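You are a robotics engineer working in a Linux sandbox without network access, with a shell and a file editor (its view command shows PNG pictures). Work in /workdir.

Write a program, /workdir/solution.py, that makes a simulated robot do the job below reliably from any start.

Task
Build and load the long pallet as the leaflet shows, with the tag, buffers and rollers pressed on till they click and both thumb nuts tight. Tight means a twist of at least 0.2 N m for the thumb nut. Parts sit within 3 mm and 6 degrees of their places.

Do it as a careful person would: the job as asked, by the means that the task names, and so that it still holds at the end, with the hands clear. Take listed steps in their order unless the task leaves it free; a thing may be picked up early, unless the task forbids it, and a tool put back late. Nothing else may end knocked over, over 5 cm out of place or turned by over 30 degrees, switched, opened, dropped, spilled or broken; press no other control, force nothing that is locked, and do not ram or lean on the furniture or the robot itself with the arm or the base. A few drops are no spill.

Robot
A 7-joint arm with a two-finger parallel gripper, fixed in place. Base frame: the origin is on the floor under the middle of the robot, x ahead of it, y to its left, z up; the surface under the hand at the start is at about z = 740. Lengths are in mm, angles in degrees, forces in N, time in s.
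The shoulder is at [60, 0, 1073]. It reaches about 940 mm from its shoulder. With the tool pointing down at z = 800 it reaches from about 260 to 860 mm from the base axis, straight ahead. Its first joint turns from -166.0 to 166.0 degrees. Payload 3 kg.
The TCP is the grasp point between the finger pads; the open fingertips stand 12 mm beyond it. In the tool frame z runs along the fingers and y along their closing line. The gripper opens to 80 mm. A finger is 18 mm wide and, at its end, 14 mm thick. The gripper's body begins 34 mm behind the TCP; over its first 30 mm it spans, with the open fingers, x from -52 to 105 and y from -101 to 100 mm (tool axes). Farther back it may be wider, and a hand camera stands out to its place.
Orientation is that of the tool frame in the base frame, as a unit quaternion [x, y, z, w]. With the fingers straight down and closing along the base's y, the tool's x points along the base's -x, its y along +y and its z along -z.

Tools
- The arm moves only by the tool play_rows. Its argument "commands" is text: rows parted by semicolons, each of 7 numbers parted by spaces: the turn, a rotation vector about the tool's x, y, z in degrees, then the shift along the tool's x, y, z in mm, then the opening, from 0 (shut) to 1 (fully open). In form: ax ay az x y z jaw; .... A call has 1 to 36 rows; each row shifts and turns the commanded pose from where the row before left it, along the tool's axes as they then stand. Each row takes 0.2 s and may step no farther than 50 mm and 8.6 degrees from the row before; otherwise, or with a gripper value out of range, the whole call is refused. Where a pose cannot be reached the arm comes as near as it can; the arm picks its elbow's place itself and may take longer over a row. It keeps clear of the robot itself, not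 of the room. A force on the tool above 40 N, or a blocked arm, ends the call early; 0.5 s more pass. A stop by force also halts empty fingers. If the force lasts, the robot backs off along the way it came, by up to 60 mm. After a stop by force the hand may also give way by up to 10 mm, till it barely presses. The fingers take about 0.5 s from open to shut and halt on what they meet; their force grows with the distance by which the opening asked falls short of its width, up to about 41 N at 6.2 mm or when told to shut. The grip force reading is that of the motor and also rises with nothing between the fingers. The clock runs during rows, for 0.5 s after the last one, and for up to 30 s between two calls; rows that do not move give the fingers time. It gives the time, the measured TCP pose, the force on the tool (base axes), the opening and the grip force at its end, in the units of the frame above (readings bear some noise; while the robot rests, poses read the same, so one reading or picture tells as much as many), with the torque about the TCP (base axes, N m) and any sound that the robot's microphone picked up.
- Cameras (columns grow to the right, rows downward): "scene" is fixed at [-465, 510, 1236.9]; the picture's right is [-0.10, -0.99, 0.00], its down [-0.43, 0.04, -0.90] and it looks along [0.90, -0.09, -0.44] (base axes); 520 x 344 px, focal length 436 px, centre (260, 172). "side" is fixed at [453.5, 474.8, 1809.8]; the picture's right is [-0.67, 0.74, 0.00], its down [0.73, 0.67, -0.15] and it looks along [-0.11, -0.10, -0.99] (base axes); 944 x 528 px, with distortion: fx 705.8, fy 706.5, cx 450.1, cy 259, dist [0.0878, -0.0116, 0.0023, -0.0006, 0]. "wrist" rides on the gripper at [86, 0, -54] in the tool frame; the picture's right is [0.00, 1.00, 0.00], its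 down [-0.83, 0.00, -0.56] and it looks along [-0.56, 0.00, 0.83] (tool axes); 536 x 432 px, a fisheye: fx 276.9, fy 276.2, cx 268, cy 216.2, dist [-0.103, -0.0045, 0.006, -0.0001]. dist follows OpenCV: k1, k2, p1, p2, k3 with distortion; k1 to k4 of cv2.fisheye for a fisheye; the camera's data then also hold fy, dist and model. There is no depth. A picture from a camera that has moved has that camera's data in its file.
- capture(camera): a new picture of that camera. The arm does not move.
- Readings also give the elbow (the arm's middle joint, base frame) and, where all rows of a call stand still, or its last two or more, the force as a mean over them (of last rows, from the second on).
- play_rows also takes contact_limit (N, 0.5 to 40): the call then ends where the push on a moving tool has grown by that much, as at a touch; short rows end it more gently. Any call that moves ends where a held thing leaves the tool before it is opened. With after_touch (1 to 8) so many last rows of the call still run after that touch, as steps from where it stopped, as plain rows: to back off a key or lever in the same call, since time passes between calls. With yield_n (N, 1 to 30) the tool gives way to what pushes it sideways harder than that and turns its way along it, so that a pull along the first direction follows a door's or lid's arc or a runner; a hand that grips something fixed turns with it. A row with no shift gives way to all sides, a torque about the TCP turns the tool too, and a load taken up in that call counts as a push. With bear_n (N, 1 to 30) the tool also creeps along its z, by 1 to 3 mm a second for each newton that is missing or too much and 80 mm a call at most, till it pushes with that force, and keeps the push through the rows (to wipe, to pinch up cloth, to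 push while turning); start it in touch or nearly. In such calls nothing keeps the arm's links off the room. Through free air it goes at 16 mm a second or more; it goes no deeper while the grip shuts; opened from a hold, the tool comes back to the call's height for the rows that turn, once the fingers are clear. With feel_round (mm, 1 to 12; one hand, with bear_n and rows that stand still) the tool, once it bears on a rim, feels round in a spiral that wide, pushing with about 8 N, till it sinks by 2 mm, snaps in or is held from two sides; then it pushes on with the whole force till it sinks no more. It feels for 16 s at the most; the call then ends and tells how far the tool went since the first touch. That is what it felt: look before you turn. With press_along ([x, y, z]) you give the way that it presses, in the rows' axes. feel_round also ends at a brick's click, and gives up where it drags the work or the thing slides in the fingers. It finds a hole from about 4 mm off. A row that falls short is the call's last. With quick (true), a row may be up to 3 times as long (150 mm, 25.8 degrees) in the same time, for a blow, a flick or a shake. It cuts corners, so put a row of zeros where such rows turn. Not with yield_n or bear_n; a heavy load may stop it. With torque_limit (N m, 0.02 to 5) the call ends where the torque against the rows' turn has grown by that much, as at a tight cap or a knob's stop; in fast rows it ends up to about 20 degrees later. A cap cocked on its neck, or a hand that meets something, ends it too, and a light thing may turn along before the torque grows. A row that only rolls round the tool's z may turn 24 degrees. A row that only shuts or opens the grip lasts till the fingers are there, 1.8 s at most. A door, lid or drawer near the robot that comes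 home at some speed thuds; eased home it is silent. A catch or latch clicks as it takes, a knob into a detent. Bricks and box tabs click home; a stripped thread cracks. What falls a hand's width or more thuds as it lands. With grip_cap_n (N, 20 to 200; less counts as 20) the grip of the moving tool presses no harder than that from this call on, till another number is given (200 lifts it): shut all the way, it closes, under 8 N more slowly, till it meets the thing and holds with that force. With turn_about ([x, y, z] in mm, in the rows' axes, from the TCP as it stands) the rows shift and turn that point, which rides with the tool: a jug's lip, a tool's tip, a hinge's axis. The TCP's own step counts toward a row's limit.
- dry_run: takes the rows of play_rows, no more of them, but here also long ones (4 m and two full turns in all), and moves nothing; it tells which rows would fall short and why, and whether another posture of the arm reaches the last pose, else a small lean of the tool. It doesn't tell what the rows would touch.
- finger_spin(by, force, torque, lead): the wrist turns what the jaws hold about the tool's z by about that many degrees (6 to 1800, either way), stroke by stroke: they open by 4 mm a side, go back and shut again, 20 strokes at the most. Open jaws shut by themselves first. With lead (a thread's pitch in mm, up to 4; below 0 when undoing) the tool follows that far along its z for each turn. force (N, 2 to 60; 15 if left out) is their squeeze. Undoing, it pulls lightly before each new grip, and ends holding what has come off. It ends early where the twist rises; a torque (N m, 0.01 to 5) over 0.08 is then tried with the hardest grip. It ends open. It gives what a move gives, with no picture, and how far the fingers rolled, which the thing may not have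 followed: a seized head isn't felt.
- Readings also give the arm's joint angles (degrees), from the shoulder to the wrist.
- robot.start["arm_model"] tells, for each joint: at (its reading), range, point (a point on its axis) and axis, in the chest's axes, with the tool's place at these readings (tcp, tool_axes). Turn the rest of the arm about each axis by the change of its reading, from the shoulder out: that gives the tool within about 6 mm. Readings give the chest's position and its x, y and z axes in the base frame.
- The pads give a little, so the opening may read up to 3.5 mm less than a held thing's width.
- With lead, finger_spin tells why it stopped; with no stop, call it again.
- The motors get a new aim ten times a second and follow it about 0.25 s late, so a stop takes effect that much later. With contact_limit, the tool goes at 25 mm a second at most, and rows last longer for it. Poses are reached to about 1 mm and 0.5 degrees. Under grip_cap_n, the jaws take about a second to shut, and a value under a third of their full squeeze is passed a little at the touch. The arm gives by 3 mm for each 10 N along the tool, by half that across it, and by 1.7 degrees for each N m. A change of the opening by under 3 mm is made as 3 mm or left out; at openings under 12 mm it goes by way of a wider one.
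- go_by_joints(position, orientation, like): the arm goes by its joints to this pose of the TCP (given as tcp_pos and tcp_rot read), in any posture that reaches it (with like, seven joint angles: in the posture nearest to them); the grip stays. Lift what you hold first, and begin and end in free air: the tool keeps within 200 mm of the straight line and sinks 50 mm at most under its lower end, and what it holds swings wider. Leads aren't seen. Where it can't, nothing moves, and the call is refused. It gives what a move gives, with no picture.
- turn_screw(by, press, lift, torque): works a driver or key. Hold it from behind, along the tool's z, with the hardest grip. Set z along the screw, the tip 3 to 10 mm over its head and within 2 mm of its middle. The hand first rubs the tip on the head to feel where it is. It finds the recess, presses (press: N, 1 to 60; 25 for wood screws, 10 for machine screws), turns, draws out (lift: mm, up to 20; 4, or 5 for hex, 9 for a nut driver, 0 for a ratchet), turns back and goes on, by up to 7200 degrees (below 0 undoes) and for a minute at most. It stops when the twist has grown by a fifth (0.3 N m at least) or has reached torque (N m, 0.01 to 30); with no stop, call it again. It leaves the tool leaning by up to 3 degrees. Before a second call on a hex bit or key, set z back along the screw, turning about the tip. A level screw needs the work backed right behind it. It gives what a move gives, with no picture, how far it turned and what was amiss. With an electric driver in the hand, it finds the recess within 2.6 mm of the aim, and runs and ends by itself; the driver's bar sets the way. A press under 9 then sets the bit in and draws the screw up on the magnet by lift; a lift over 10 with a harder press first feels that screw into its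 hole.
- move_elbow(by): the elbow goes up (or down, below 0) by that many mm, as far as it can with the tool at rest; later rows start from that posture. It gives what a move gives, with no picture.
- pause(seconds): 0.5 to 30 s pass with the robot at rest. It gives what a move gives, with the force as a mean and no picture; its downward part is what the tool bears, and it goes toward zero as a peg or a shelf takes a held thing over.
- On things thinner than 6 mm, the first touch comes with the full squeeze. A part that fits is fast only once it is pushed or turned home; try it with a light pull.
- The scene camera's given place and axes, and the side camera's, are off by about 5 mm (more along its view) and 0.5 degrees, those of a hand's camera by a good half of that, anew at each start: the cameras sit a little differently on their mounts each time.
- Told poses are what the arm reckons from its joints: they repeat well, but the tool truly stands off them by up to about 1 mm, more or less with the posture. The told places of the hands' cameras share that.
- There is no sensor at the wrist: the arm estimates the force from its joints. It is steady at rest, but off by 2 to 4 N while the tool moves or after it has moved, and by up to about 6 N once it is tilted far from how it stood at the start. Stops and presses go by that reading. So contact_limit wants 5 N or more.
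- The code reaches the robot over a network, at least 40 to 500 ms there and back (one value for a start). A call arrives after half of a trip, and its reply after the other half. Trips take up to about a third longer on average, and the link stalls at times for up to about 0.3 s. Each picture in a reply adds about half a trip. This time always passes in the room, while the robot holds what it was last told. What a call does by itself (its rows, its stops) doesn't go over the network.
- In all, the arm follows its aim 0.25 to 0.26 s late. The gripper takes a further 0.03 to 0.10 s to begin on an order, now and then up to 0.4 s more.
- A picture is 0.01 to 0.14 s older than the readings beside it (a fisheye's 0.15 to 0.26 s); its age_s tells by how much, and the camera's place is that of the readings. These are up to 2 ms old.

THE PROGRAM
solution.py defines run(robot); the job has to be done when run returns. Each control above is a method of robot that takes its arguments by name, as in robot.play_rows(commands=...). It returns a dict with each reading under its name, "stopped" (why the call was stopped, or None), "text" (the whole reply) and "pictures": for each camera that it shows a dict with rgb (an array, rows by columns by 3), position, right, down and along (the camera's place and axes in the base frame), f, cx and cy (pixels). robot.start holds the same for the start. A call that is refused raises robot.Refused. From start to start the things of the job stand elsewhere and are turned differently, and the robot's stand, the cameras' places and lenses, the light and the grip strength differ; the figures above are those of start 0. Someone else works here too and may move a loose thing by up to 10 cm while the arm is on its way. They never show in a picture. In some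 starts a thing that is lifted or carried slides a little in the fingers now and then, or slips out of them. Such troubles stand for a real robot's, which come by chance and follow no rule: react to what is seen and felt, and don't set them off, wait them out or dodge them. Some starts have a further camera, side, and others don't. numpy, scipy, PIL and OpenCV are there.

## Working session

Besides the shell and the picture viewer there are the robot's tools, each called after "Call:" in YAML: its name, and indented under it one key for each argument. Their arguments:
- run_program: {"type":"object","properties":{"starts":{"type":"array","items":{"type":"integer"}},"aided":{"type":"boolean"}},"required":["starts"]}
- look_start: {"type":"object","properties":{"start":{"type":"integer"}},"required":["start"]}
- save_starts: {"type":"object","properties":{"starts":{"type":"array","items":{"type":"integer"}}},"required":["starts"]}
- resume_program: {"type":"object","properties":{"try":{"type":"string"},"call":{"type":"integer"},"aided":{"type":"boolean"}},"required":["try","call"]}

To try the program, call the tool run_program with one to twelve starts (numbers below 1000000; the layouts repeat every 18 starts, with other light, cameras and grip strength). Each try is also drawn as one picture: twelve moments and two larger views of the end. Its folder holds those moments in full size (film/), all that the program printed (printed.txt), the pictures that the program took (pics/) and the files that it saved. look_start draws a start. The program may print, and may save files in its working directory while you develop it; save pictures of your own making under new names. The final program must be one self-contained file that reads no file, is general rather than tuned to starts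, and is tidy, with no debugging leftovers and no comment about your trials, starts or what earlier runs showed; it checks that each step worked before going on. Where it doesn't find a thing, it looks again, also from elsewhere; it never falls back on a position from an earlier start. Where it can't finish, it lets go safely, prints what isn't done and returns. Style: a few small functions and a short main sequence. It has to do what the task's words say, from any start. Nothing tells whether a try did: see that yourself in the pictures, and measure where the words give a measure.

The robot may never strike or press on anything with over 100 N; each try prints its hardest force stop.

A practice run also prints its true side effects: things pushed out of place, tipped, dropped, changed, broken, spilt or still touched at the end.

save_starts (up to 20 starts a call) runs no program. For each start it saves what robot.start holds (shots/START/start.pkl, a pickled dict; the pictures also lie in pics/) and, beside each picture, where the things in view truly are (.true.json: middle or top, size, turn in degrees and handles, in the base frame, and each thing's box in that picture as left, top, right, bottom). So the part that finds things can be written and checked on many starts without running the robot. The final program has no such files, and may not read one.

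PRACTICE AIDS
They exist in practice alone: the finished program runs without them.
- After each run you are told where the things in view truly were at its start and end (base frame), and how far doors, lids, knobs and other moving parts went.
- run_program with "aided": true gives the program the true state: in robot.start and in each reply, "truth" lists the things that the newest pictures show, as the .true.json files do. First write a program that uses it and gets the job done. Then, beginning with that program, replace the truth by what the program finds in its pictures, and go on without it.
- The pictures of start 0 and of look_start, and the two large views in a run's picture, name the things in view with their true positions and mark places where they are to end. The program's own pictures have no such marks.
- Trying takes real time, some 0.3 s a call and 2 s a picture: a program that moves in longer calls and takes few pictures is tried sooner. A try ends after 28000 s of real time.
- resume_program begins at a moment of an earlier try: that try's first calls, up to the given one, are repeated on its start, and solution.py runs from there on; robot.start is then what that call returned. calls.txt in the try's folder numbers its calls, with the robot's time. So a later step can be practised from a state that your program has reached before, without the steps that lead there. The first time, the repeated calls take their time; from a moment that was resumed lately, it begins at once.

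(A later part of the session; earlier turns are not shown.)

```bash
cd /workdir; cat src/40_arm.py src/50_find.py
```

```text
# ---------------------------------------------------------------- the arm

SHOULDER = np.array([60.0, 0.0, 1073.0])
DOWN = frame(turn=(0, 180, 0))  # fingers down, the hand's camera looking toward +x
YAW_MIDDLE, YAW_PLAY = 45, 155  # the last joint's range, as the hand's yaw against the arm's bearing


def hand_pose(pos, yaw, lean=0.0):
    """Fingers down, the camera looking toward `yaw` and the fingertips leaning that way."""
    return frame(pos, (0, 0, yaw)) @ DOWN @ frame(turn=(0, -lean, 0))


def wrist_from_shoulder(T):
    return T[..., :3, 3] - 207 * T[..., :3, 2] - SHOULDER


def slack(T):
    """How much farther the arm could stretch at these tool poses."""
    way = wrist_from_shoulder(T)
    along = (way * T[..., :3, 2]).sum(-1)
    return 719 - np.hypot(along, np.sqrt((way * way).sum(-1) - along ** 2) - 88)


def wound(T):
    """How far these tool poses turn the last joint from the middle of its range."""
    M = T @ DOWN
    yaw = np.degrees(np.arctan2(M[..., 1, 0] - M[..., 0, 1], M[..., 0, 0] + M[..., 1, 1]))
    return (yaw - bearing(T[..., :3, 3] - SHOULDER) - YAW_MIDDLE + 180) % 360 - 180


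def lean_of(T):
    return np.degrees(np.arccos(np.clip(-T[..., 2, 2], -1, 1)))


def nearest_in_reach(T, spare=12.0):
    """The pose itself, or one moved toward the robot till the arm reaches it."""
    inward = (SHOULDER - T[:3, 3]) * (1, 1, 0)
    while slack(T) < spare:
        T = shifted(T, 2 * inward / norm(inward))
    return T


def between(A, B, step=45.0, turn_step=8.2):
    """Poses from A to B, each one row from the last, that keep the last joint within its range."""
    yaw_a, yaw_b = (wound(T) + YAW_MIDDLE + bearing(T[:3, 3] - SHOULDER) for T in (A, B))
    lean_a, lean_b = turn_of(spin(-yaw_a) @ A @ DOWN), turn_of(spin(-yaw_b) @ B @ DOWN)
    turn = abs(yaw_b - yaw_a) + norm(lean_b - lean_a)
    count = max(1, int(np.ceil(max(norm(B[:3, 3] - A[:3, 3]) / step, turn / turn_step))))
    return [frame(A[:3, 3] + f * (B - A)[:3, 3], (0, 0, yaw_a + f * (yaw_b - yaw_a)))
            @ frame(turn=lean_a + f * (lean_b - lean_a)) @ DOWN for f in np.arange(1, count + 1) / count]


def route(A, B, step=45.0):
    """As `between`, but bent toward the robot where the arm would have to stretch farther than at either end."""
    poses, spare = [A], np.clip(min(slack(A), slack(B)) - 0.1, 2, 20)
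    for P in between(A, B, step):
        poses += between(poses[-1], nearest_in_reach(P, spare), 49, 8.5)
    return poses[1:]


class Arm:
    """Keeps the commanded pose (`aim`) and turns poses into rows."""

    def __init__(self, robot):
        self.robot = robot
        self.clicks = 0
        self.read(robot.start)
        self.aim = self.pose
        self.opening = min(self.width, 80.0)
        self.correction = np.eye(4)
        self.mount = inv(self.pose) @ View(robot.start["pictures"]["wrist"]).told

    def read(self, reply):
        self.pose = frame(reply["tcp_pos"], Rotation.from_quat(reply["tcp_rot"]).as_rotvec(degrees=True))
        self.width = reply["gripper_width"]
        self.clicks += any(sound in str(reply.get("heard")) for sound in ("snap", "click"))
        return reply.get("stopped")

    def rows(self, poses):
        steps = [inv(A) @ B for A, B in zip([self.aim, *poses], poses)]
        return "; ".join(" ".join(f"{v:.4f}" for v in (*turn_of(S), *S[:3, 3], self.opening / 80)) for S in steps)

    def play(self, poses, **options):
        """Runs through the poses. Returns why the arm was stopped, or None."""
        for start in range(0, len(poses), 36):
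            batch = poses[start:start + 36]
            stop = self.read(self.robot.play_rows(commands=self.rows(batch), **options))
            self.aim = self.pose if stop or "bear_n" in options else batch[-1]
            if stop and "left the tool" in stop:
                raise Trouble("the part slipped out of the fingers")
            if stop:
                return stop
        return None

    def move(self, *targets, step=45.0):
        """Goes through free air from target to target, with a short rest at each, and makes sure that it arrives."""
        for stages in (targets, targets[-1:]):
            poses = [self.aim]
            for T in stages:
                poses += route(poses[-1], T, step)
                poses.append(poses[-1])
            stop = self.play(poses[1:])
            if not stop and self.miss() > 2.5:
                stop = self.play([self.aim] * 3)
            if not stop and self.miss() <= 2.5:
                return
            self.aim = self.pose
            if stop:
                break
        raise Trouble(f"the arm did not get through ({stop or 'it fell short'})")

    def miss(self):
        """How far the hand is from its aim, with a degree counting as a millimetre."""
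        return max(norm((self.aim - self.pose)[:3, 3]), norm(turn_of(inv(self.aim) @ self.pose)))

    def push(self, by, force, step=2.5):
        """Shifts the hand till it meets that force. Tells whether it did."""
        return self.play(between(self.aim, shifted(self.aim, by), step), contact_limit=force) is not None

    def feel(self, width, force):
        """Feels round for the way down, then pushes on with that force."""
        self.play([self.aim] * 3, bear_n=force, feel_round=width, press_along=list(-self.aim[2, :3]))

    def draw(self, by, force):
        """Shifts the hand while it bears down with that force."""
        poses = between(self.aim, shifted(self.aim, by), 3)
        self.play([self.aim] * 3 + poses, bear_n=force, press_along=list(-self.aim[2, :3]))

    def centre(self, target, axis):
        """Shifts the hand till its measured position lies on the line through the target along the axis."""
        for _ in range(3):
            miss = (target - self.pose)[:3, 3]
            miss -= axis * (miss @ axis)
            if norm(miss) < 0.35:
                return
            self.move(shifted(self.aim, miss))

    def grip(self, opening):
        self.opening = float(np.clip(opening, 0, 80))
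        self.play([self.aim] * 2)

    def roll(self, by, step, **options):
        """Turns the hand about the fingers' direction. Returns as `play` does."""
        return self.play([self.aim @ spin(a) for a in np.linspace(0, by, int(abs(by) / step) + 2)[1:]], **options)

    def screw(self, by):
        """Turns the nut between the fingers, stroke by stroke. Returns how far they rolled and whether it resisted."""
        reply = self.robot.finger_spin(by=by, force=20, torque=NUT_TWIST, lead=THREAD_PITCH * np.sign(by))
        stop = self.read(reply)
        self.aim, self.opening = self.pose, self.width
        if by < 0:
            self.grip(self.width + 10)
        self.roll(-YAW_MIDDLE - reply["joint angles"][6], 20)
        return abs(reply["fingers rolled"]), stop is not None

    def reaches(self, *targets):
        """Asks the robot whether it can go through these poses."""
        poses = [self.aim]
        for T in targets:
            poses += route(poses[-1], T)[::-3][::-1]
        return "would fall short" not in self.robot.dry_run(commands=self.rows(poses[1:]))

    def look(self):
        view = View(self.robot.capture(camera="wrist")["pictures"]["wrist"], self.correction)
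        view.tool = view.told @ inv(self.mount)
        view.covers = [(finger_shape(self.width, 1.5), view.tool)]
        return view

# ---------------------------------------------------------------- finding the pallet

def warmth(rgb):
    """High on the beige board, low on the blue table."""
    return (rgb[..., 0] - rgb[..., 2]) / (rgb.sum(-1) + 30)


def pallet_guesses(view, table_z, cell=6.0):
    """Poses at which a grey plate lies on a beige board that lies on a blue table, best first."""
    middle = view.eye[:3, 3] + view.eye[:3, 2] * (table_z - view.eye[2, 3]) / view.eye[2, 2]
    span = np.arange(-100, 100) * cell
    points = grid(middle[0] + span, middle[1] + span, [table_z + 15])[:, :, 0]
    rgb, shown = view.onto(points)
    shown = shown.astype(np.float32)
    warm = warmth(rgb) * shown
    layers = np.dstack([shown, warm, warm ** 2])
    guesses = []
    for yaw in range(0, 360, 4):
        local = at(spin(-yaw), grid(span[30:-29], span[30:-29], [0])[:, :, 0])[..., :2]
        plate = (np.abs(local) - (130, 66)).max(-1)
        board = (np.abs(local - BOARD_MIDDLE) - np.divide(BOARD_SIZE, 2)).max(-1)
        means, scatter = [], 1e-4
        for zone, least in ((plate < 0, 0.7), ((0 < plate) & (plate < 50) & (board < 0), 0.4),
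                            ((0 < board) & (board < 30), 0.3)):
            sums = cv2.filter2D(layers, -1, (zone / zone.sum()).astype(np.float32), borderType=cv2.BORDER_CONSTANT)
            share = np.where(sums[..., 0] > least, sums[..., 0], np.nan)
            means.append(sums[..., 1] / share)
            scatter = scatter + np.abs(sums[..., 2] / share - means[-1] ** 2)
        score = np.nan_to_num(np.minimum(means[1] - means[0], means[0] - means[2]) / np.sqrt(scatter))
        best = np.unravel_index(score.argmax(), score.shape)
        guesses.append((score[best], frame((*points[best][:2], table_z - TABLE_TOP), (0, 0, yaw))))
    return [pose for score, pose in sorted(guesses, key=lambda g: -g[0])[:4] if score > 0]


def spot_pallet(view, table_z):
    fits = [fit([view], PALLET, pose, (15, 15, 8, 0.3, 0.3, 4), (9, 7, 5, 3, 2, 1.5))
            for pose in pallet_guesses(view, table_z)]
    return max(fits, key=second, default=(None, 0.0))


def over(pallet, pos, yaw=0.0, lean=0.0, roll=0.0):
    """A hand pose given in the pallet's frame; at yaw 0 the camera looks toward the pallet's back."""
    pose = hand_pose(at(pallet, pos), bearing(pallet[:3, 1]) + yaw, lean) @ frame(turn=(roll, 0, 0))
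    return nearest_in_reach(pose)


def find_pallet(arm):
    """Looks from where the hand is, then round the robot; every find is checked from above."""
    table_z = 740.0
    scene = arm.robot.start["pictures"]["scene"]
    watched = scene["position"] + scene["along"] * (table_z - scene["position"][2]) / scene["along"][2]
    for turn in (None, 0, 35, -35, 70, -70):
        if turn is not None:
            yaw = bearing(watched - SHOULDER) + turn
            arm.move(hand_pose(at(frame(SHOULDER * (1, 1, 0), (0, 0, yaw)), (480, 0, 1070)), yaw))
        pallet, quality = spot_pallet(arm.look(), table_z)
        if quality < 0.3:
            continue
        yaw = bearing(pallet[:3, 3] - SHOULDER)
        arm.move(nearest_in_reach(hand_pose(at(frame(pallet[:3, 3], (0, 0, yaw)), (-50, 0, 210)), yaw)))
        view = arm.look()
        pallet, quality = max((fit([view], PALLET, pallet @ spin(a), (10, 10, 8, 0.3, 0.3, 3), (9, 7, 5, 3, 2, 1.5))
                               for a in (0, 180)), key=second)
        if quality > 0.45:
            return pallet
    raise Trouble("the pallet was not found")


def calibrate(arm, pallet):
    """Finds how the hand's camera truly sits from views of the pallet. Returns the pallet's pose and the views."""
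    views, mounts = [], []
    for pos, *angles in (((0, -5, 85), -80), ((-35, -10, 90), -10, 0, 22), ((0, -10, 80), 0, 20),
                         ((35, -10, 90), 10, 0, -22), ((0, -5, 85), 90), ((0, -60, 85), 160)):
        arm.move(*[over(pallet, pos, *angles)] * 2)
        views.append(arm.look())
        mounts.append(inv(arm.pose) @ views[-1].told)
    arm.mount = frame(np.mean(mounts, 0)[:3, 3], np.mean([turn_of(m) for m in mounts], 0))
    pallet = frame(pallet[:3, 3], (0, 0, bearing(pallet[:3, 0])))
    x, quality = adjust(views, PALLET,
                        lambda y: [inv(v.told @ frame(y[6:9], y[9:])) @ pallet @ frame(y[:3], y[3:6]) for v in views],
                        (8, 8, 8, 1e-3, 1e-3, 1, 4, 4, 5, 0.5, 0.5, 0.5), (14, 11, 8, 6, 4, 3, 2, 1.5, 1.5))
    if quality < 0.45:
        raise Trouble("the hand's camera could not be calibrated")
    arm.correction = frame(x[6:9], x[9:])
    for view in views:
        view.eye = view.told @ arm.correction
    return pallet @ frame(x[:3], x[3:6]), views
```

```bash
cd /workdir; cat src/55_bench.py
```

```text
# ---------------------------------------------------------------- what lies on the bench

@dataclass(eq=False)
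class Part:
    kind: Kind
    pose: np.ndarray
    in_stand: bool = False
    seat: tuple = None  # its place on the pallet, once it sits there
    views: tuple = ()
    quality: float = 0.5  # how well it fitted the views in which it was found
    fallen: bool = False  # it may lie anyhow, not just flat on the ground

    def outline(self):
        return self.kind.shape.plus(self.kind.stand) if self.in_stand else self.kind.shape

    def middle(self):
        return at(self.pose, self.kind.shape.middle())

    def tilt(self):
        angle = angle_between(self.pose[:3, 2], UP)
        return min(angle, 180 - angle) if self.kind.flips else angle

    def overlaps(self, other):
        sizes = [min(p.kind.shape.size()[:2]) for p in (self, other)]
        return norm(self.middle() - other.middle()) < max(sum(sizes) / 2.5, 12)

    def within(self, other):
        """Whether much of it lies where the other part is."""
        core = 0.7 * at(self.pose, self.kind.shape.edges[:, :3]) + 0.3 * self.middle()
        return other.outline().contains(at(inv(other.pose), core)).mean() > 0.4

    def turned_over(self):
        return replace(self, pose=self.pose @ frame(self.kind.waist * UP) @ self.kind.shape.flip())

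    def edges_in(self, view):
        return len(self.kind.shape.seen_edges(at(inv(self.pose), view.eye[:3, 3])))

    def patterned(self, view):
        """Above 0 if the view shows a pattern on its top, below 0 if it shows the top to be blank."""
        length, width, height = self.kind.shape.size()
        patch = grid(np.linspace(-0.3, 0.3, 21) * length, np.linspace(-0.3, 0.3, 21) * width, [height])[:, :, 0]
        rgb, shown = view.onto(at(self.pose, patch))
        facing = np.cos(np.radians(angle_between(self.pose[:3, 2], view.eye[:3, 3] - at(self.pose, patch[10, 10]))))
        return max(facing - 0.3, 0) * (np.log(rgb[shown].sum(1) + 30).std() - 0.07) if shown.mean() > 0.5 else 0

    def oriented(self, views, believed):
        """The part, or the same turned over: as the pattern on its top shows or else as it was believed to point."""
        def evidence(part):
            return self.kind.pattern * sum(map(part.patterned, views)) + 0.005 * part.pose[:3, 2] @ believed
        return max([self, self.turned_over()], key=evidence) if self.kind.even else self


def resting(shape, turn):
    """The pose of the shape turned so, with its middle over the origin and its lowest point at z = 0."""
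    T = frame(turn=turn)
    return shifted(T, -np.r_[at(T, shape.middle())[:2], at(T, shape.corners())[:, 2].min()])


def ground(points, grow=0.0):
    """The height of the table, the board or the plate under points given in the pallet's frame."""
    on_board = (np.abs(points[..., :2] - BOARD_MIDDLE) < np.divide(BOARD_SIZE, 2) + grow).all(-1)
    on_plate = (np.abs(points[..., :2]) < np.divide(PLATE_SIZE, 2) + grow).all(-1)
    return np.where(on_plate, 0.0, np.where(on_board, BOARD_TOP, TABLE_TOP))


def fill(image, points, value):
    """Paints the convex hull of points given as (row, column)."""
    cv2.fillConvexPoly(image, cv2.convexHull(np.round(points[:, 1::-1] * 16).astype(np.int32)), value, shift=4)
    return image


def blob(size):
    return cv2.getStructuringElement(cv2.MORPH_ELLIPSE, (size, size))


class Terrain:
    """How high everything stands: a map with millimetre cells, in the pallet's frame."""
    CORNER, SIZE = np.array([-800, -450]), (1600, 900)

    def __init__(self, pallet, things):
        self.pallet, self.to_map = pallet, frame((*-self.CORNER, 0)) @ inv(pallet)
        heights = np.full(self.SIZE, TABLE_TOP, np.float32)
        solids = [at(self.to_map @ pose, corners) for shape, pose in things for _, _, corners in shape.solids]
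        for corners in sorted(solids, key=lambda c: c[:, 2].max()):
            fill(heights, corners, corners[:, 2].max())
        self.near, self.wide = cv2.dilate(heights, blob(3)), cv2.dilate(heights, blob(11))
        self.clear = cv2.distanceTransform((np.abs(heights - BOARD_TOP) < 1).astype(np.uint8), cv2.DIST_L2, 3)

    def under(self, heights, points):
        """The map's values at points given in its own frame."""
        i, j = (np.clip(np.rint(points[..., k]).astype(int), 0, self.SIZE[k] - 1) for k in (0, 1))
        return heights[i, j]

    def room(self, heights, poses, points):
        """For each pose, how far the lowest of the points that ride on it stays over the map."""
        placed = (at(self.to_map @ pose, points) for pose in poses)
        return np.array([(p[:, 2] - self.under(heights, p)).min() for p in placed])


def likeness(tints, tint):
    """How far colours speak for this tint rather than for the board's or the table's, from 0 to 1."""
    def near(t):
        hue = 0.028 + 0.2 * np.hypot(t[0], t[1])
        return np.exp(-0.5 * (((tints - t) / (hue, hue, 0.4)) ** 2).sum(-1))
    own = near(tint)
    return own / (own + 0.02 + sum(near(t) for t in (BOARD_TINT, TABLE_TINT) if t != tint))


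def is_table(tints):
    return norm(tints[..., :2] - TABLE_TINT[:2], axis=-1) < 0.08


def footprint(shape, T, cell):
    """A filter that takes the mean under the shape less most of the mean just round it."""
    half = int(norm(shape.size()) / 2 / cell) + 5
    inside = fill(np.zeros((2 * half + 1,) * 2, np.uint8), at(T, shape.corners()) / cell + half, 1)
    ring = cv2.dilate(inside, np.ones((9, 9))) - cv2.dilate(inside, np.ones((3, 3)))
    return (inside / inside.sum() - 0.7 * ring / ring.sum()).astype(np.float32)


def peaks(score, least, count):
    found = np.argwhere((score >= cv2.dilate(score, np.ones((11, 11)))) & (score > least))
    return sorted(map(tuple, found), key=lambda i: -score[i])[:count]


def showing(views, part):
    """The two nearest views that show the part."""
    shown = [v for v in views if v.shows(at(inv(v.eye), [part.middle()]))[0]]
    return sorted(shown, key=lambda v: norm(v.eye[:3, 3] - part.middle()))[:2]


class Mosaic:
    """The bench's colours from above, in the pallet's frame, put together from several views."""
    CELL = 2.0

    def __init__(self, bench, views):
        eyes = at(inv(bench.pallet), [v.eye[:3, 3] for v in views])
        low, high = (eyes - 1.3 * eyes[:, 2:] - 60).min(0), (eyes + 1.3 * eyes[:, 2:] + 60).max(0)
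        across, along = np.arange(low[0], high[0], self.CELL), np.arange(max(low[1], -300), high[1], self.CELL)
        self.points = grid(across, along, [0])[:, :, 0]
        self.points[..., 2] = np.maximum(ground(self.points), BOARD_TOP) + 10
        self.eyes = eyes
        total, weights = 0, 0
        for view, eye in zip(views, eyes):
            rgb, shown = view.onto(at(bench.pallet, self.points))
            weight = shown * (200 / norm(self.points - eye, axis=2)) ** 8
            total, weights = total + weight[..., None] * rgb, weights + weight
        self.shown = weights > 0
        self.tints = bench.tints(total / (weights[..., None] + 1e-12))

    def spots(self, i, j):
        """Where a part that shows in this cell may lie: on the board or the plate, or lower down on the table."""
        point = self.points[i, j]
        sight = point - min(self.eyes, key=lambda eye: norm(eye - point))
        lower = point + sight * (TABLE_TOP - BOARD_TOP) / sight[2]
        inner = np.divide(BOARD_SIZE, 2) - 3
        upper = np.clip(point[:2], BOARD_MIDDLE - inner, BOARD_MIDDLE + inner)
        return [upper] * int(norm(upper - point[:2]) < 12) + [lower[:2]] * int(ground(lower) == TABLE_TOP)

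    def likeness(self, tint):
        return (likeness(self.tints, tint) * self.shown).astype(np.float32)


class Bench:
    """What is known of the pallet, the parts and the things round them."""

    def __init__(self, pallet, views, close=()):
        self.pallet = pallet
        self.parts = []
        self.stands = []  # (shape, pose) of the holders that have been emptied
        self.doubted = []  # what looked like a part and was none
        front = at(pallet, grid(np.arange(-150, 151, 10), np.arange(-130, -85, 10), [BOARD_TOP])[:, :, 0])
        self.white = np.median(np.vstack([rgb[shown] for rgb, shown in (v.onto(front) for v in views)]), 0)
        mosaic = Mosaic(self, views)
        table = (is_table(mosaic.tints) & mosaic.shown).astype(np.float32)
        self.table_edge = mosaic.points[0, np.argmax(table.sum(0) > 0.4 * mosaic.shown.sum(0) + 1), 1]
        self.fixtures = [(BOARD, pallet), self.find_leaflet(views), self.find_heaps(mosaic, table)]
        self.take_stock(views)
        self.first_views, self.first_parts = [*views, *close], [replace(part) for part in self.parts]

    def tints(self, rgb):
        f = np.log((rgb + 8) / (self.white + 8))
        return np.stack([f[..., 0] - f[..., 1], f[..., 2] - f[..., 1], f[..., 1]], -1)

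    def things(self, without=None):
        return [(PALLET, self.pallet)] + [(p.outline(), p.pose) for p in self.parts if p is not without]

    def terrain(self, without=None):
        return Terrain(self.pallet, self.things(without) + self.fixtures + self.stands)

    def relocate(self, views):
        """Follows the pallet, with what sits on it, in case it has been pushed."""
        seated = [p for p in self.parts if p.seat]
        covers = [(p.kind.shape, p.pose) for p in seated]
        pallet, _ = max((fit(views, PALLET, self.pallet @ frame((x, y, 0)), (8, 8, 0.01, 0.01, 0.01, 3),
                             (12, 9, 6, 4, 3, 2, 1.5), covers) for x, y in [(0, 0), *disc(20, n=6)]), key=second)
        if PALLET.apart(pallet, self.pallet) > 1.5:
            for part in seated:
                part.pose = pallet @ inv(self.pallet) @ part.pose
            self.pallet = pallet

    def find_leaflet(self, views):
        """The leaflet behind the board, as a staircase of boxes."""
        width, height = LEAFLET_SIZE
        along, up = np.linspace(-0.5, 0.5, 11) * (width - 12), range(15, 100, 20)
        inner = [(x, 3, 0) for x in along] + [(x, y, 0) for x in along[[0, -1]] for y in up]
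        outer = [(x, -3, 0) for x in along] + [(x, y, 0) for x in (-width / 2 - 6, width / 2 + 6) for y in up]
        lean = frame(turn=(90 - LEAFLET_LEAN, 0, 0))

        def best(places):
            feet = [self.pallet @ frame((x, y, TABLE_TOP), (0, 0, yaw)) for x, y, yaw in places]
            points, score = np.array([at(foot @ lean, inner + outer) for foot in feet]), 0
            for rgb, shown in (view.onto(points) for view in views):
                table = (is_table(self.tints(rgb)) - 0.5) * shown
                score = score + table[:, len(inner):].sum(1) - table[:, :len(inner)].sum(1)
            return places[score.argmax()], feet[score.argmax()]

        place, _ = best(grid(np.arange(-250, 251, 14), np.arange(105, 200, 6), np.arange(-9, 10, 3)).reshape(-1, 3))
        _, foot = best(place + grid(np.arange(-12, 13, 4), np.arange(-6, 7, 2), np.arange(-3, 4)).reshape(-1, 3))
        stairs = Shape(1000)
        for y, z in at(lean, [(0, s, 0) for s in range(10, height + 10, 10)])[:, 1:]:
            stairs.prism(rect(width + 8, 260 - 2 * y, 0, 125), 0, z)
        return stairs, foot

    def find_heaps(self, mosaic, table):
        """Big things on the table beside the board."""
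        x, y = mosaic.points[..., 0], mosaic.points[..., 1]
        beside = (np.abs(x) > BOARD_SIZE[0] / 2 + 5) & (y > self.table_edge + 20) & mosaic.shown
        other = (beside & (cv2.blur(table, (5, 5)) < 0.3)).astype(np.uint8)
        big = cv2.morphologyEx(other, cv2.MORPH_OPEN, blob(33))
        inward = cv2.distanceTransform(big, cv2.DIST_L2, 3)[::5, ::5] * mosaic.CELL
        heaps = Shape(1000)
        for (x, y, _), depth in zip(mosaic.points[::5, ::5][inward > 0], inward[inward > 0]):
            heaps.prism(rect(10, 10, x, y), TABLE_TOP, TABLE_TOP + min(15 + depth, 55))
        return heaps, self.pallet

    def colouring(self, part, view):
        """How far the view has the part's colour within its outline, and how far just round it."""
        corners = [view.pixels(at(inv(view.eye) @ part.pose, c))[:, ::-1] for _, _, c in part.outline().solids]
        inside = np.zeros(view.rgb.shape[:2], np.uint8)
        for c in corners:
            fill(inside, c, 1)
        ring = cv2.dilate(inside, np.ones((11, 11))) - cv2.dilate(inside, np.ones((5, 5)))
        return [likeness(self.tints(view.rgb[zone > 0]), part.kind.tint).sum() / max(zone.sum(), 1)
                for zone in (inside, ring)]

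    def settled(self, part):
        """The pose near the part's own in which it comes to rest on the ground."""
        pose, slopes = inv(self.pallet) @ part.pose, grid(*[np.arange(-12, 13) / 12] * 2).reshape(-1, 2)
        for steepest in (0.3, 0.04):
            middle, points = at(pose, part.kind.shape.middle()), at(pose, part.kind.shape.edges[:, :3])
            points = points[points[:, 2] < points[:, 2].min() + 14][::2]
            rises = (ground(points) - points[:, 2] - steepest * slopes @ (points - middle)[:, :2].T).max(1)
            best = np.argmin(rises + 0.3 * steepest * norm(slopes, axis=1))
            turn = np.degrees(steepest * np.cross(np.r_[slopes[best], 0], UP))
            pose = frame(middle + rises[best] * UP, turn) @ frame(-middle) @ pose
        return self.pallet @ pose

    def rated(self, part, quality, views):
        """The quality of the part's edges in these views, lessened where its colour doesn't suit, and the part."""
        within, around = np.transpose([self.colouring(part, view) for view in views])
        return quality * np.mean(np.minimum(1, 1.6 * within) * (1 - 0.8 * around)), part

    def refine(self, part, views):
        """How well the part fits the views as it rests on the ground, and the part as fitted."""
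        for reaches in ((7, 5, 3), (2, 1.5)):
            start = part.pose if part.in_stand else self.settled(part)
            pose, quality = fit(views, part.outline(), start, (6, 6, 0.02, 0.02, 0.02, 12), reaches, self.things())
            part = replace(part, pose=pose, views=tuple(views))
        return self.rated(part, quality, views)

    def aslant(self, part, view, earlier):
        """As `refine`, for a part that may lean on something. Earlier views help to tell how."""
        shape, views = part.kind.shape, (view, *earlier[:2])
        pose, _ = fit(views, shape, part.pose, (6, 6, 4, 8, 8, 12), (7, 5, 3, 2, 1.5), self.things(), hops=30)
        pose, quality = fit([view], shape, pose, [0.2] * 6, (2, 1.5), self.things())
        return self.rated(replace(part, pose=pose, views=views), quality, [view])

    def polish(self, part, views, shifts=(5, 10)):
        """Refines the part from starting poses all round its own."""
        best = self.refine(part, views)
        for shift in shifts:
            part = best[1]
            for k, (x, y) in enumerate(disc(2 * shift, n=6)):
                pose = frame(part.middle() + (x, y, 0), (0, 0, 4 * (k % 3 - 1))) @ frame(-part.middle()) @ part.pose
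                best = max(best, self.refine(replace(part, pose=pose), views), key=first)
        return best

    def lying(self, kind, spot, yaw, turn):
        """Parts of that kind that rest on the side given by the turn, at a spot in the pallet's frame."""
        foot = self.pallet @ frame((*spot[:2], ground(spot)), (0, 0, yaw))
        one_sided = not kind.even and 0 < norm(turn) < 180
        return [Part(kind, foot @ spin(back) @ resting(kind.shape, turn)) for back in (0, 180)[:1 + one_sided]]

    def guesses(self, kind, mosaic, free):
        """Parts of this kind, lying in any way, where the colours speak for one."""
        like = mosaic.likeness(kind.tint)
        for turn in ((0, 0, 0), *kind.rests):
            in_stand = kind.stand is not None and not any(turn)
            shape = kind.stand if in_stand else kind.shape
            yaws = [0] if kind.is_round and turn[1] % 180 == 0 else range(0, 180, 10)
            filters = [footprint(shape, spin(yaw) @ resting(kind.shape, turn), mosaic.CELL) for yaw in yaws]
            scores = np.array([cv2.filter2D(like, -1, f) for f in filters])
            for i, j in peaks(scores.max(0) * free, 0.25, len(kind.seats) + 4):
                for spot in mosaic.spots(i, j):
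                    for part in self.lying(kind, spot, yaws[scores[:, i, j].argmax()], turn):
                        yield replace(part, in_stand=in_stand)

    def lacks(self, kind):
        return sum(p.kind is kind for p in self.parts) < len(kind.seats)

    def seated(self, seat):
        return next((p for p in self.parts if p.seat == seat), None)

    def free_seat(self, kind):
        return min(kind.seats, key=lambda seat: self.seated(seat) is not None)

    def doubts(self, part):
        return sum(p.kind is part.kind and p.overlaps(part) for p in self.doubted)

    def candidates(self, views):
        """What may be one of the parts that are lacking, the likeliest first."""
        mosaic, terrain, found = Mosaic(self, views), Terrain(self.pallet, self.things() + self.fixtures), []
        tops = terrain.under(terrain.near, mosaic.points[..., :2] - terrain.CORNER)
        x, y = mosaic.points[..., 0], mosaic.points[..., 1]
        free = (tops < ground(mosaic.points) + 8) & (y > self.table_edge + 5) & (np.abs(x) < 580)
        for kind in filter(self.lacks, STEPS):
            for guess in self.guesses(kind, mosaic, free):
                nearest = showing(views, guess)
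                if nearest:
                    quality, part = self.refine(guess, nearest)
                    quality, part = self.polish(part, nearest, [5]) if 0.15 < quality < 0.55 else (quality, part)
                    found.append(replace(part, quality=quality))
        found = [part for part in found if part.quality > 0.28 and self.doubts(part) < 3]
        return sorted(found, key=lambda p: -p.quality * (1.4 if p.tilt() < 25 else 1) * 0.6 ** self.doubts(p))

    def review(self, views):
        """Forgets the loose parts that aren't where they were."""
        for part in [p for p in self.parts if p.seat is None and showing(views, p)]:
            self.parts.remove(part)
            quality, found = self.refine(part, showing(views, part))
            if quality > 0.7 * part.quality and not part.fallen:
                self.parts.append(found)

    def take_stock(self, views):
        """Finds the parts that are lacking by their colours and outlines."""
        for part in self.candidates(views):
            if self.lacks(part.kind) and not any(map(part.overlaps, self.parts)):
                quality, part = self.polish(part, part.views)
                self.parts.append(replace(part, quality=quality))

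    def examine(self, part, view):
        """The part as a close view shows it, or None if it isn't there."""
        if part.fallen:
            pose, quality = fit([view], part.kind.shape, part.pose, (2, 2, 0.3, 1, 1, 3), covers=self.things())
            return replace(part, pose=pose).oriented([view], pose[:3, 2]) if quality > 0.5 * part.quality else None
        (quality, found), others = self.polish(part, [view]), []
        if part.kind is NUT:
            quality, found = max((quality, found), self.polish(found.turned_over(), [view]),
                                 key=lambda pair: pair[0] * pair[1].edges_in(view) ** 0.4)
        if quality < 0.6 and part.kind.rests and not part.in_stand:
            spot = at(inv(self.pallet), found.middle())
            rough = [self.refine(p, [view]) for turn in ((0, 0, 0), *part.kind.rests)
                     for yaw in range(0, 180, 30) for p in self.lying(part.kind, spot, yaw, turn)]
            others += [self.polish(p, [view]) for _, p in sorted(rough, key=first)[-3:]]
        if (quality < 0.6 or part.kind.is_long()) and not part.in_stand:
            others += [self.aslant(p, view, part.views) for p in (found, part)]
        quality, found = max([(1.15 * quality, found), *others], key=first)
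        return found.oriented([view], part.pose[:3, 2]) if quality > 0.3 else None

    def astray(self, part, views):
        """How the views show the part to sit, if that is clearly not as it should. Else None."""
        shape, covers, long = part.kind.shape, self.things(without=part), part.kind.is_long()
        _, proper = fit(views, shape, part.pose, (0.3, 0.3, 0.7, 1, 1, 0.5), (3, 2, 1.5), covers, self.pallet)
        rises = np.arange(0, part.kind.mouth - at(inv(self.pallet), part.pose[:3, 3])[2] + 3, 4)
        pose, quality = max((fit(views, shape, shifted(part.pose, rise * UP), (1, 1, 3, 10, 10, 2), (7, 5, 3, 2, 1.5),
                                 covers, self.pallet, hops=10 * long) for rise in rises), key=second)
        if proper < 0.2 or (quality > (1.1 if long else 1.25) * proper and shape.apart(pose, part.pose) > 3):
            return Part(part.kind, pose, quality=quality, fallen=True)
        return None
```

```bash
cd /workdir; cat src/57_lost.py src/60_plan.py
```

```text
# ---------------------------------------------------------------- finding a part that fell or was moved

def novelty(view, earlier, pallet):
    """How much each pixel differs from an earlier view from the same place, from 0 to 1."""
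    points = at(pallet, grid(np.arange(-500, 501, 25), np.arange(-250, 151, 25), [-10]).reshape(-1, 3))
    points = points[view.shows(at(inv(view.eye), points))]
    warp, _ = cv2.estimateAffine2D(*(v.pixels(at(inv(v.eye), points)) for v in (earlier, view)))
    old = np.log(cv2.warpAffine(earlier.rgb, warp, view.rgb.shape[1::-1], borderMode=cv2.BORDER_REPLICATE) + 8)
    new = np.log(view.rgb + 8)
    new -= np.median((new - old)[50:380, 80:450], (0, 1))
    change = np.maximum(new - cv2.dilate(old, None), cv2.erode(old, None) - new).max(2)
    return np.clip((change - 0.03) / 0.2, 0, 1)


def silhouettes(view, parts, margin):
    """The pixels that the parts take up, with a margin in mm."""
    mask = np.zeros(view.rgb.shape[:2], np.uint8)
    for part in parts:
        points = at(inv(view.eye) @ part.pose, part.outline().edges[:, :3])
        fill(mask, view.pixels(points[:, None] + np.c_[disc(2 * margin, n=8), np.zeros(8)]).reshape(-1, 2)[:, ::-1], 1)
    return mask > 0


class Changes:
    """Where the bench looks other than at first, as a part of that kind would make it, and no known part does."""

    def __init__(self, bench, views, kind):
        self.bench, self.views, self.kind, self.terrain, self.maps = bench, views, kind, bench.terrain(), []
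        for view, earlier in zip(views, bench.first_views):
            known = silhouettes(view, bench.first_parts, 7) | silhouettes(view, bench.parts, 3)
            if np.hypot(*kind.tint[:2]) > 0.3:
                like = likeness(bench.tints(view.rgb), kind.tint)
                layers = like * np.maximum(novelty(view, earlier, bench.pallet), known), np.ones_like(like)
            else:
                layers = novelty(view, earlier, bench.pallet) * ~known, 1.0 - known
            self.maps.append((255 * np.dstack(layers)).astype(np.uint8))

    def amount(self, points):
        """How far the views agree that something new is at each of a sheet of points in the pallet's frame."""
        total = 0
        for view, layers in zip(self.views, self.maps):
            q = at(inv(view.eye) @ self.bench.pallet, points)
            px = view.pixels(q).astype(np.float32)
            total = total + cv2.remap(layers, px, None, cv2.INTER_LINEAR) * (view.shows(q)[..., None] / 255)
        return total[..., 0] / (total[..., 1] + 0.7)

    def tops(self, points):
        return self.terrain.under(self.terrain.near, points[..., :2] - Terrain.CORNER)

    def spots(self):
        """Where the part may lie, in the pallet's frame, the likeliest first."""
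        points = grid(np.arange(-560.0, 560, 2), np.arange(self.bench.table_edge, 200, 2), [0])[:, :, 0]
        points[..., 2] = self.tops(points) + min(self.kind.shape.size()) / 2
        score = cv2.GaussianBlur(self.amount(points), (0, 0), np.median(self.kind.shape.size()) / 6)
        return [points[i] for i in peaks(score, 0.15, 4)]

    def poses(self, spot, count=24):
        """Poses near the spot in which the part fills what has changed, each found by a random climb."""
        shape = self.kind.shape
        reach = norm(shape.size()) / 2
        cell = max(1.5, reach / 25)
        across = np.arange(-1.6 * reach - 8, 1.6 * reach + 8, cell)
        points = grid(spot[0] + across, spot[1] + across, np.arange(TABLE_TOP - 3, 55, cell))
        amounts = self.amount(points.reshape(len(across), -1, 3)).reshape(points.shape[:3])
        amounts[points[..., 2] < self.tops(points) - 1] = -0.3
        skin = random.choice(shape.skin(3), 120) - shape.middle()

        def best(turns, places):
            p = skin @ turns.swapaxes(-1, -2) + places[..., None, :]
            cells = np.rint((p - points[0, 0, 0]) / cell).astype(int).clip(0, np.array(amounts.shape) - 1)
            afloat = np.maximum((p[..., 2] - self.tops(p)).min(-1) - 2, 0)
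            k = (amounts[tuple(np.moveaxis(cells, -1, 0))].mean(-1) - afloat / 30).argmax(1)
            return turns[range(count), k], places[range(count), k]

        def turned(vectors):
            return Rotation.from_rotvec(vectors.reshape(-1, 3), degrees=True).as_matrix().reshape(*vectors.shape, 3)

        rests = random.choice([(0, 0, 0)] * 3 + [SIDE, END, OVER], (count, 1))
        rests = rests + random.normal(0, 1, (count, 150, 3)) * random.choice([2, 25], (count, 1, 1))
        offsets = random.normal(0, reach / 4, (count, 150, 3)) * (1, 1, 0.6)
        turns, places = best(turned(random.uniform(0, 360, (count, 150, 1)) * UP) @ turned(rests), spot + offsets)
        for size in np.geomspace(1, 0.15, 10):
            jolts = size * random.normal(0, 1, (2, count, 30, 3)) * (np.arange(30) > 0)[:, None]
            turns, places = best(turned(jolts[0] * 150 / reach) @ turns[:, None], jolts[1] * 3 + places[:, None])
        poses = np.tile(np.eye(4), (count, 1, 1))
        poses[:, :3, :3], poses[:, :3, 3] = turns, places - turns @ shape.middle()
        return self.bench.pallet @ poses

    def identify(self, spot, close):
        """The part as it lies at the spot by the close views of it. Its quality tells how well they bear that out."""
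        shape, covers = self.kind.shape, self.bench.things()
        middle, size, fits = frame(shape.middle()), shape.size(), []
        poses = np.vstack([self.poses(spot) for _ in range(3)])
        for _ in range(4):
            fits += [fit(close, shape, pose, (4, 4, 4, 15, 15, 15), (10, 7, 5, 3, 2), covers) for pose in poses]
            fits = sorted(fits, key=second)[-5:]
            poses = [pose @ middle @ frame(random.normal(0, 1 + size / 12), random.normal(0, 300 / size.max(), 3))
                     @ inv(middle) @ turn for pose, _ in fits for turn in [np.eye(4), shape.flip()] * 2]
        fits = [fit(close, shape, pose @ turn, (2, 2, 2, 8, 8, 8), covers=covers)
                for pose, _ in fits for turn in (np.eye(4), shape.flip())]
        parts = [Part(self.kind, pose, views=tuple(close), quality=quality, fallen=True) for pose, quality in fits]
        return max(parts, key=self.trust).oriented(close, UP)

    def trust(self, part):
        """How far the part is borne out by its edges, by its colour and by what else is known."""
        if any(map(part.within, self.bench.parts)):
            return 0.0
        colour = np.mean([self.bench.colouring(part, view)[0] for view in part.views])
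        return part.quality * min(1, 2.5 * colour) * 0.8 ** self.bench.doubts(part)


# ---------------------------------------------------------------- planning how to take and set a part

PLAYS, PLAY_COSTS = np.array([14, 8, 4.5]), (0, 1, 3)  # how much wider than the part the fingers come down
TIP_HEIGHTS = (1, 2.5, 6, 9.5, 14, 19.5)  # of the fingertips over the lowest point of a part
RELEASE = 5.0  # how far they open to let go
LEANS = np.array([hand_pose((0, 0, 0), 0, lean) for lean in range(-50, 51, 5)])  # with which a part may be set down
HAND_FEET = np.array([at(T, HAND)[:, 2].min() for T in LEANS])


@dataclass(eq=False)
class Hold:
    """A way to hold a part."""
    part: Part
    held: np.ndarray  # the part's pose in the tool's frame
    width: float
    cost: float
    sense: int = 1  # -1 where the fingers press outward
    grazes: bool = False  # the fingertips come so low that they have to feel for the ground
    opening: float = 80.0

    def tool(self, pose=None):
        """The tool's pose that has the part at this pose, or where it lies."""
        return (self.part.pose if pose is None else pose) @ inv(self.held)


@lru_cache(None)
def finger_skin(opening):
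    return finger_shape(opening).skin(5)


def pose_costs(poses, opening, terrain, finger_terrain):
    """How awkward each tool pose is; infinite where the arm doesn't reach it or the hand would touch something."""
    spare, turn = slack(poses), YAW_PLAY - np.abs(wound(poses))
    cost = np.maximum(25 - spare, 0) / 8 + np.maximum(40 - turn, 0) / 20 + (lean_of(poses) / 20) ** 2
    cost[(spare < 7) | (turn < 5) | (norm(wrist_from_shoulder(poses)[:, :2], axis=1) < 260)] = np.inf
    fingers = finger_skin(round(opening))
    for heights, points, least, easy in ((finger_terrain.near, fingers, 0.5, 0), (terrain.wide, HAND, 3, 15),
                                         (finger_terrain.wide, fingers, -99, 0)):
        able = np.isfinite(cost)
        room = terrain.room(heights, poses[able], points)
        cost[able] += np.where(room < least, np.inf, np.clip(easy - room, 0, 12) / 6)
    return cost


def grip_frames(part, for_seat):
    """Poses fixed in the part whose y is a line that the fingers may close on, and the height of its waist in each."""
    kind, level = part.kind, (part.turned_over() if part.kind.flips and part.pose[2, 2] < 0 else part).pose
    if kind.is_round:
        level = level @ spin(bearing(level[2, :2]))
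    frames = [(level @ spin(azimuth), kind.waist) for azimuth in range(0, 360, 15 if kind.is_round else 90)]
    ends = [level @ spin(azimuth) @ frame(kind.shape.middle(), END) for azimuth in range(0, 360, 90)]
    end = max(ends, key=lambda pose: pose[2, 2])
    return frames if for_seat or kind.is_long() else frames + [(end, 0), (end @ spin(180), 0)]


def grasp_for(core, pitch, floors):
    """The tool's pose on the middle of some lines of points in a part, but with the fingertips over the floors.

    Also tells how many points of a line then lie between the pads.
    """
    grasp = frame(core.mean((0, 1)), (0, pitch, 0)) @ DOWN
    for up, height in floors * 2:
        grasp[:3, 3] += up * max(0, height - (at(grasp, [(-9, 0, FINGERTIP), (9, 0, FINGERTIP)]) @ up).min())
    x, _, z = at(inv(grasp), core).T
    return grasp, np.sum((np.abs(x) < 9) & (-7 < z) & (z < FINGERTIP - 0.3), axis=0).max()


def holds(part, for_seat):
    """All ways to hold the part, to fit it or just to set it down."""
    kind = part.kind
    for pose, waist in grip_frames(part, for_seat):
        corners, up = at(inv(pose) @ part.pose, kind.shape.corners()), pose[2, :3] * (1, 0, 1)
        (length, width, _), foot, top = np.ptp(corners, axis=0).round(), corners[:, 2].min(), corners[:, 2].max()
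        if width > 50 or norm(up) < 0.92:
            continue
        up, upright = up / norm(up), bearing(up[[2, 0]])
        span = 8 * int((length / 72 if for_seat else length / 16 - 1.5) * kind.is_long())
        for pitch, offset in product(np.arange(-60, 61, 5) + 5 * round(upright / 5), range(-span, span + 1, 8)):
            if for_seat and abs(pitch) > kind.most_lean():
                continue
            lines = offset + np.array([-1.5, 1.5]) * (not kind.is_round)
            core, last = grid(lines, [0], np.arange(foot + waist + 0.5, top))[:, 0], None
            floor = (UP, foot + (kind.tip if for_seat else 2.5))
            if abs(pitch) > 110:
                floor = (np.sign(np.sin(np.radians(pitch))) * np.eye(3)[0], 2.5 - length / 2)
            for height in TIP_HEIGHTS[int(np.ptp(corners @ up) > 12):]:
                floors = [(up, (corners @ up).min() + height)] + [floor] * int(for_seat or not 75 < abs(pitch) <= 110)
                grasp, bite = grasp_for(core, pitch, floors)
                if bite >= 5 and not np.array_equal(grasp, last):
                    cost = max(10 - bite, 0) / 2 + abs(offset) / 12 + max(18 - length, 0) / 4 * (not kind.is_round)
                    yield Hold(part, inv(pose @ grasp) @ part.pose, width, cost, grazes=height < 2)
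                last = grasp


def nest_holds(block):
    """Ways to hold a block from within its nest, for where there is no room or reach to grip it across."""
    for yaw, lean in product((90, -90), range(-45, 46, 5)):
        grasp = hand_pose((0, 0, 0), yaw, lean)
        tips = at(grasp, [(-9, 0, FINGERTIP), (9, 0, FINGERTIP)])
        lowest = tips[:, 2].min()
        grasp[:3, 3] = 0, -tips[tips[:, 2] < lowest + 4, 1].mean(), NEST_FLOOR + 1.5 - lowest
        yield Hold(block, inv(grasp), 61, 0, sense=-1, grazes=True)


def pickable(ways, now, terrain, finger_terrain):
    """Those of the holds that the hand can take, with what that costs."""
    found = []
    for width, sense in {(hold.width, hold.sense) for hold in ways}:
        alike = [hold for hold in ways if (hold.width, hold.sense) == (width, sense)]
        poses, openings = np.array([hold.tool() for hold in alike]), width + sense * PLAYS
        costs = np.array([pose_costs(poses, opening, terrain, finger_terrain) for opening in openings]).T + PLAY_COSTS
        found += [replace(hold, cost=hold.cost + c.min() + turn / 120, opening=openings[c.argmin()])
                  for hold, c, turn in zip(alike, costs, np.abs(wound(poses) - wound(now)))]
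    return [hold for hold in found if hold.cost < np.inf]


def seat_poses(hold, seat, terrain):
    """The tool poses that have the held part on that seat, and their costs."""
    poses = np.array([hold.tool(terrain.pallet @ frame(seat) @ turn) for turn in hold.part.kind.turns()])
    lean = lean_of(poses)
    return poses, np.where(lean < hold.part.kind.most_lean() + 12, (lean / 15) ** 2, np.inf)


def rest_costs(hold):
    """For each of the LEANS, how bad it is to set the held part down so. Upright is best and upside down worst."""
    kind, up = hold.part.kind, (LEANS @ hold.held)[:, 2, :3]
    sideways = norm(up[:, :2], axis=1) if kind.is_round else np.abs(up[:, :2]).max(1)
    askew = np.degrees(np.arccos(np.maximum(np.abs(up[:, 2]), sideways).clip(max=1)))
    side = np.where(sideways > np.abs(up[:, 2]), 1, 2 * (up[:, 2] < 0) * (not kind.flips))
    if kind.stand:
        costs = np.where(askew < np.choose(side, (5, 28, 0)), askew / 2, np.inf)
    else:
        costs = np.where(askew < 28, askew / 2 + 40 * side, np.inf)
    foot = (up @ kind.shape.corners().T).min(1) + (LEANS @ hold.held)[:, 2, 3]
    return np.where(HAND_FEET > foot + 3, costs + (lean_of(LEANS) / 20) ** 2, np.inf)


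def spare_poses(hold, terrain):
    """Tool poses that set the held part on a free spot, and their costs."""
    shape, costs = hold.part.kind.shape, rest_costs(hold)
    spots = grid(np.arange(-320, 321, 20), np.arange(-150, 31, 15), [BOARD_TOP]).reshape(-1, 3)
    spots = spots[norm((at(terrain.pallet, spots) - SHOULDER)[:, :2], axis=1) < 770]
    all_poses, all_costs = np.zeros((0, 4, 4)), np.zeros(0)
    for k, yaw in product(np.argsort(costs)[:3], range(0, 360, 30)):
        if costs[k] < np.inf:
            tool = spin(yaw) @ LEANS[k]
            points = at(tool @ hold.held, np.vstack([shape.edges[::5, :3], shape.corners()]))
            tool[:3, 3] = -np.r_[at(tool @ hold.held, shape.middle())[:2], points[:, 2].min()]
            clear = terrain.under(terrain.clear, spots[:, None, :2] + points[:, :2] + tool[:2, 3] - terrain.CORNER)
            clear = clear.min(1)
            poses = terrain.pallet @ np.array([shifted(tool, spot) for spot in spots[clear > 8]]).reshape(-1, 4, 4)
            way = norm(poses[:, :3, 3] - hold.part.middle(), axis=1)
            all_poses = np.vstack([all_poses, poses])
            all_costs = np.r_[all_costs, costs[k] + np.maximum(30 - clear[clear > 8], 0) / 5 + way / 100]
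    best = np.argsort(all_costs)[:400]
    return all_poses[best], all_costs[best]


def goals(hold, seat, now, terrain):
    """Costs and tool poses for putting the held part on the seat or, with no seat, on a free spot; the best first."""
    poses, costs = seat_poses(hold, seat, terrain) if seat else spare_poses(hold, terrain)
    costs = costs + pose_costs(poses, hold.width + RELEASE, terrain, terrain) + np.abs(wound(poses) - wound(now)) / 120
    return [(costs[k], poses[k]) for k in np.argsort(costs) if costs[k] < np.inf]


def ranked_holds(bench, part, seat, now):
    """The holds that the hand can take, each with the least that a plan with it costs; the best first."""
    ways = list(holds(part, seat is not None))
    if part.kind is BLOCK and seat is None and part.tilt() < 25:
        ways += nest_holds(part)
    ways = pickable(ways, now, bench.terrain(), bench.terrain(without=part))
    bounds = [(hold.cost + (0 if seat else rest_costs(hold).min()), hold) for hold in ways]
    return sorted((pair for pair in bounds if pair[0] < np.inf), key=first)


def plans(bench, part, seat, now):
    """A few good ways to bring the part to the seat or to a free spot, as (cost, hold, goal of the tool)."""
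    around, found = bench.terrain(without=part), []
    for bound, hold in ranked_holds(bench, part, seat, now):
        if len(found) > 5 and (seat is None or bound > min(map(first, found))):
            break
        found += [(hold.cost + cost, hold, goal) for cost, goal in goals(hold, seat, hold.tool(), around)[:1]]
    return found


def spare_goal(bench, hold, seat, now):
    """The tool's pose for setting the held part down, if it can be, where it is easy to take for the seat."""
    options = []
    for cost, goal in goals(hold, None, now, bench.terrain()):
        if len(options) < 16 and all(hold.part.kind.shape.apart(goal, other) > 25 for _, other in options):
            part = replace(hold.part, pose=goal @ hold.held)
            part.pose = bench.settled(part)
            onward = [c for c, _, _ in plans(bench, part, seat, goal)]
            onward = onward or [c + 30 for c, _ in ranked_holds(bench, part, None, goal)]
            options.append((cost + min(onward, default=200), goal))
    return min(options, key=first, default=(0, None))[1]


def drags(bench, part, now):
    """Ways to draw the part aside under the shut fingers, as (cost, the tool's pose on the part, shift)."""
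    around, points = bench.terrain(without=part), at(part.pose, part.kind.shape.skin(3))
    top = points[points[:, 2] > points[:, 2].max() - 1].mean(0) + FINGERTIP * UP
    for way in np.c_[disc(2, n=12), np.zeros(12)]:
        steps = np.outer(range(0, 37, 6), way)
        poses = np.array([hand_pose(top + ahead * way, yaw, lean)
                          for ahead, yaw, lean in product((-4, 0, 5), range(0, 360, 30), (0, 15))])
        costs = np.max([pose_costs(shifted(poses, step), 0, around, around) for step in steps], axis=0)
        moved = replace(part, pose=shifted(part.pose, steps[-1]))
        onward = min(map(first, ranked_holds(bench, moved, None, now)), default=100 + 10 * way @ part.pose[:3, 2])
        blocked = around.room(around.near, map(frame, steps[1:]), points).min() < -2
        yield costs.min() + onward + 60 * blocked, poses[costs.argmin()], steps[-1]
```

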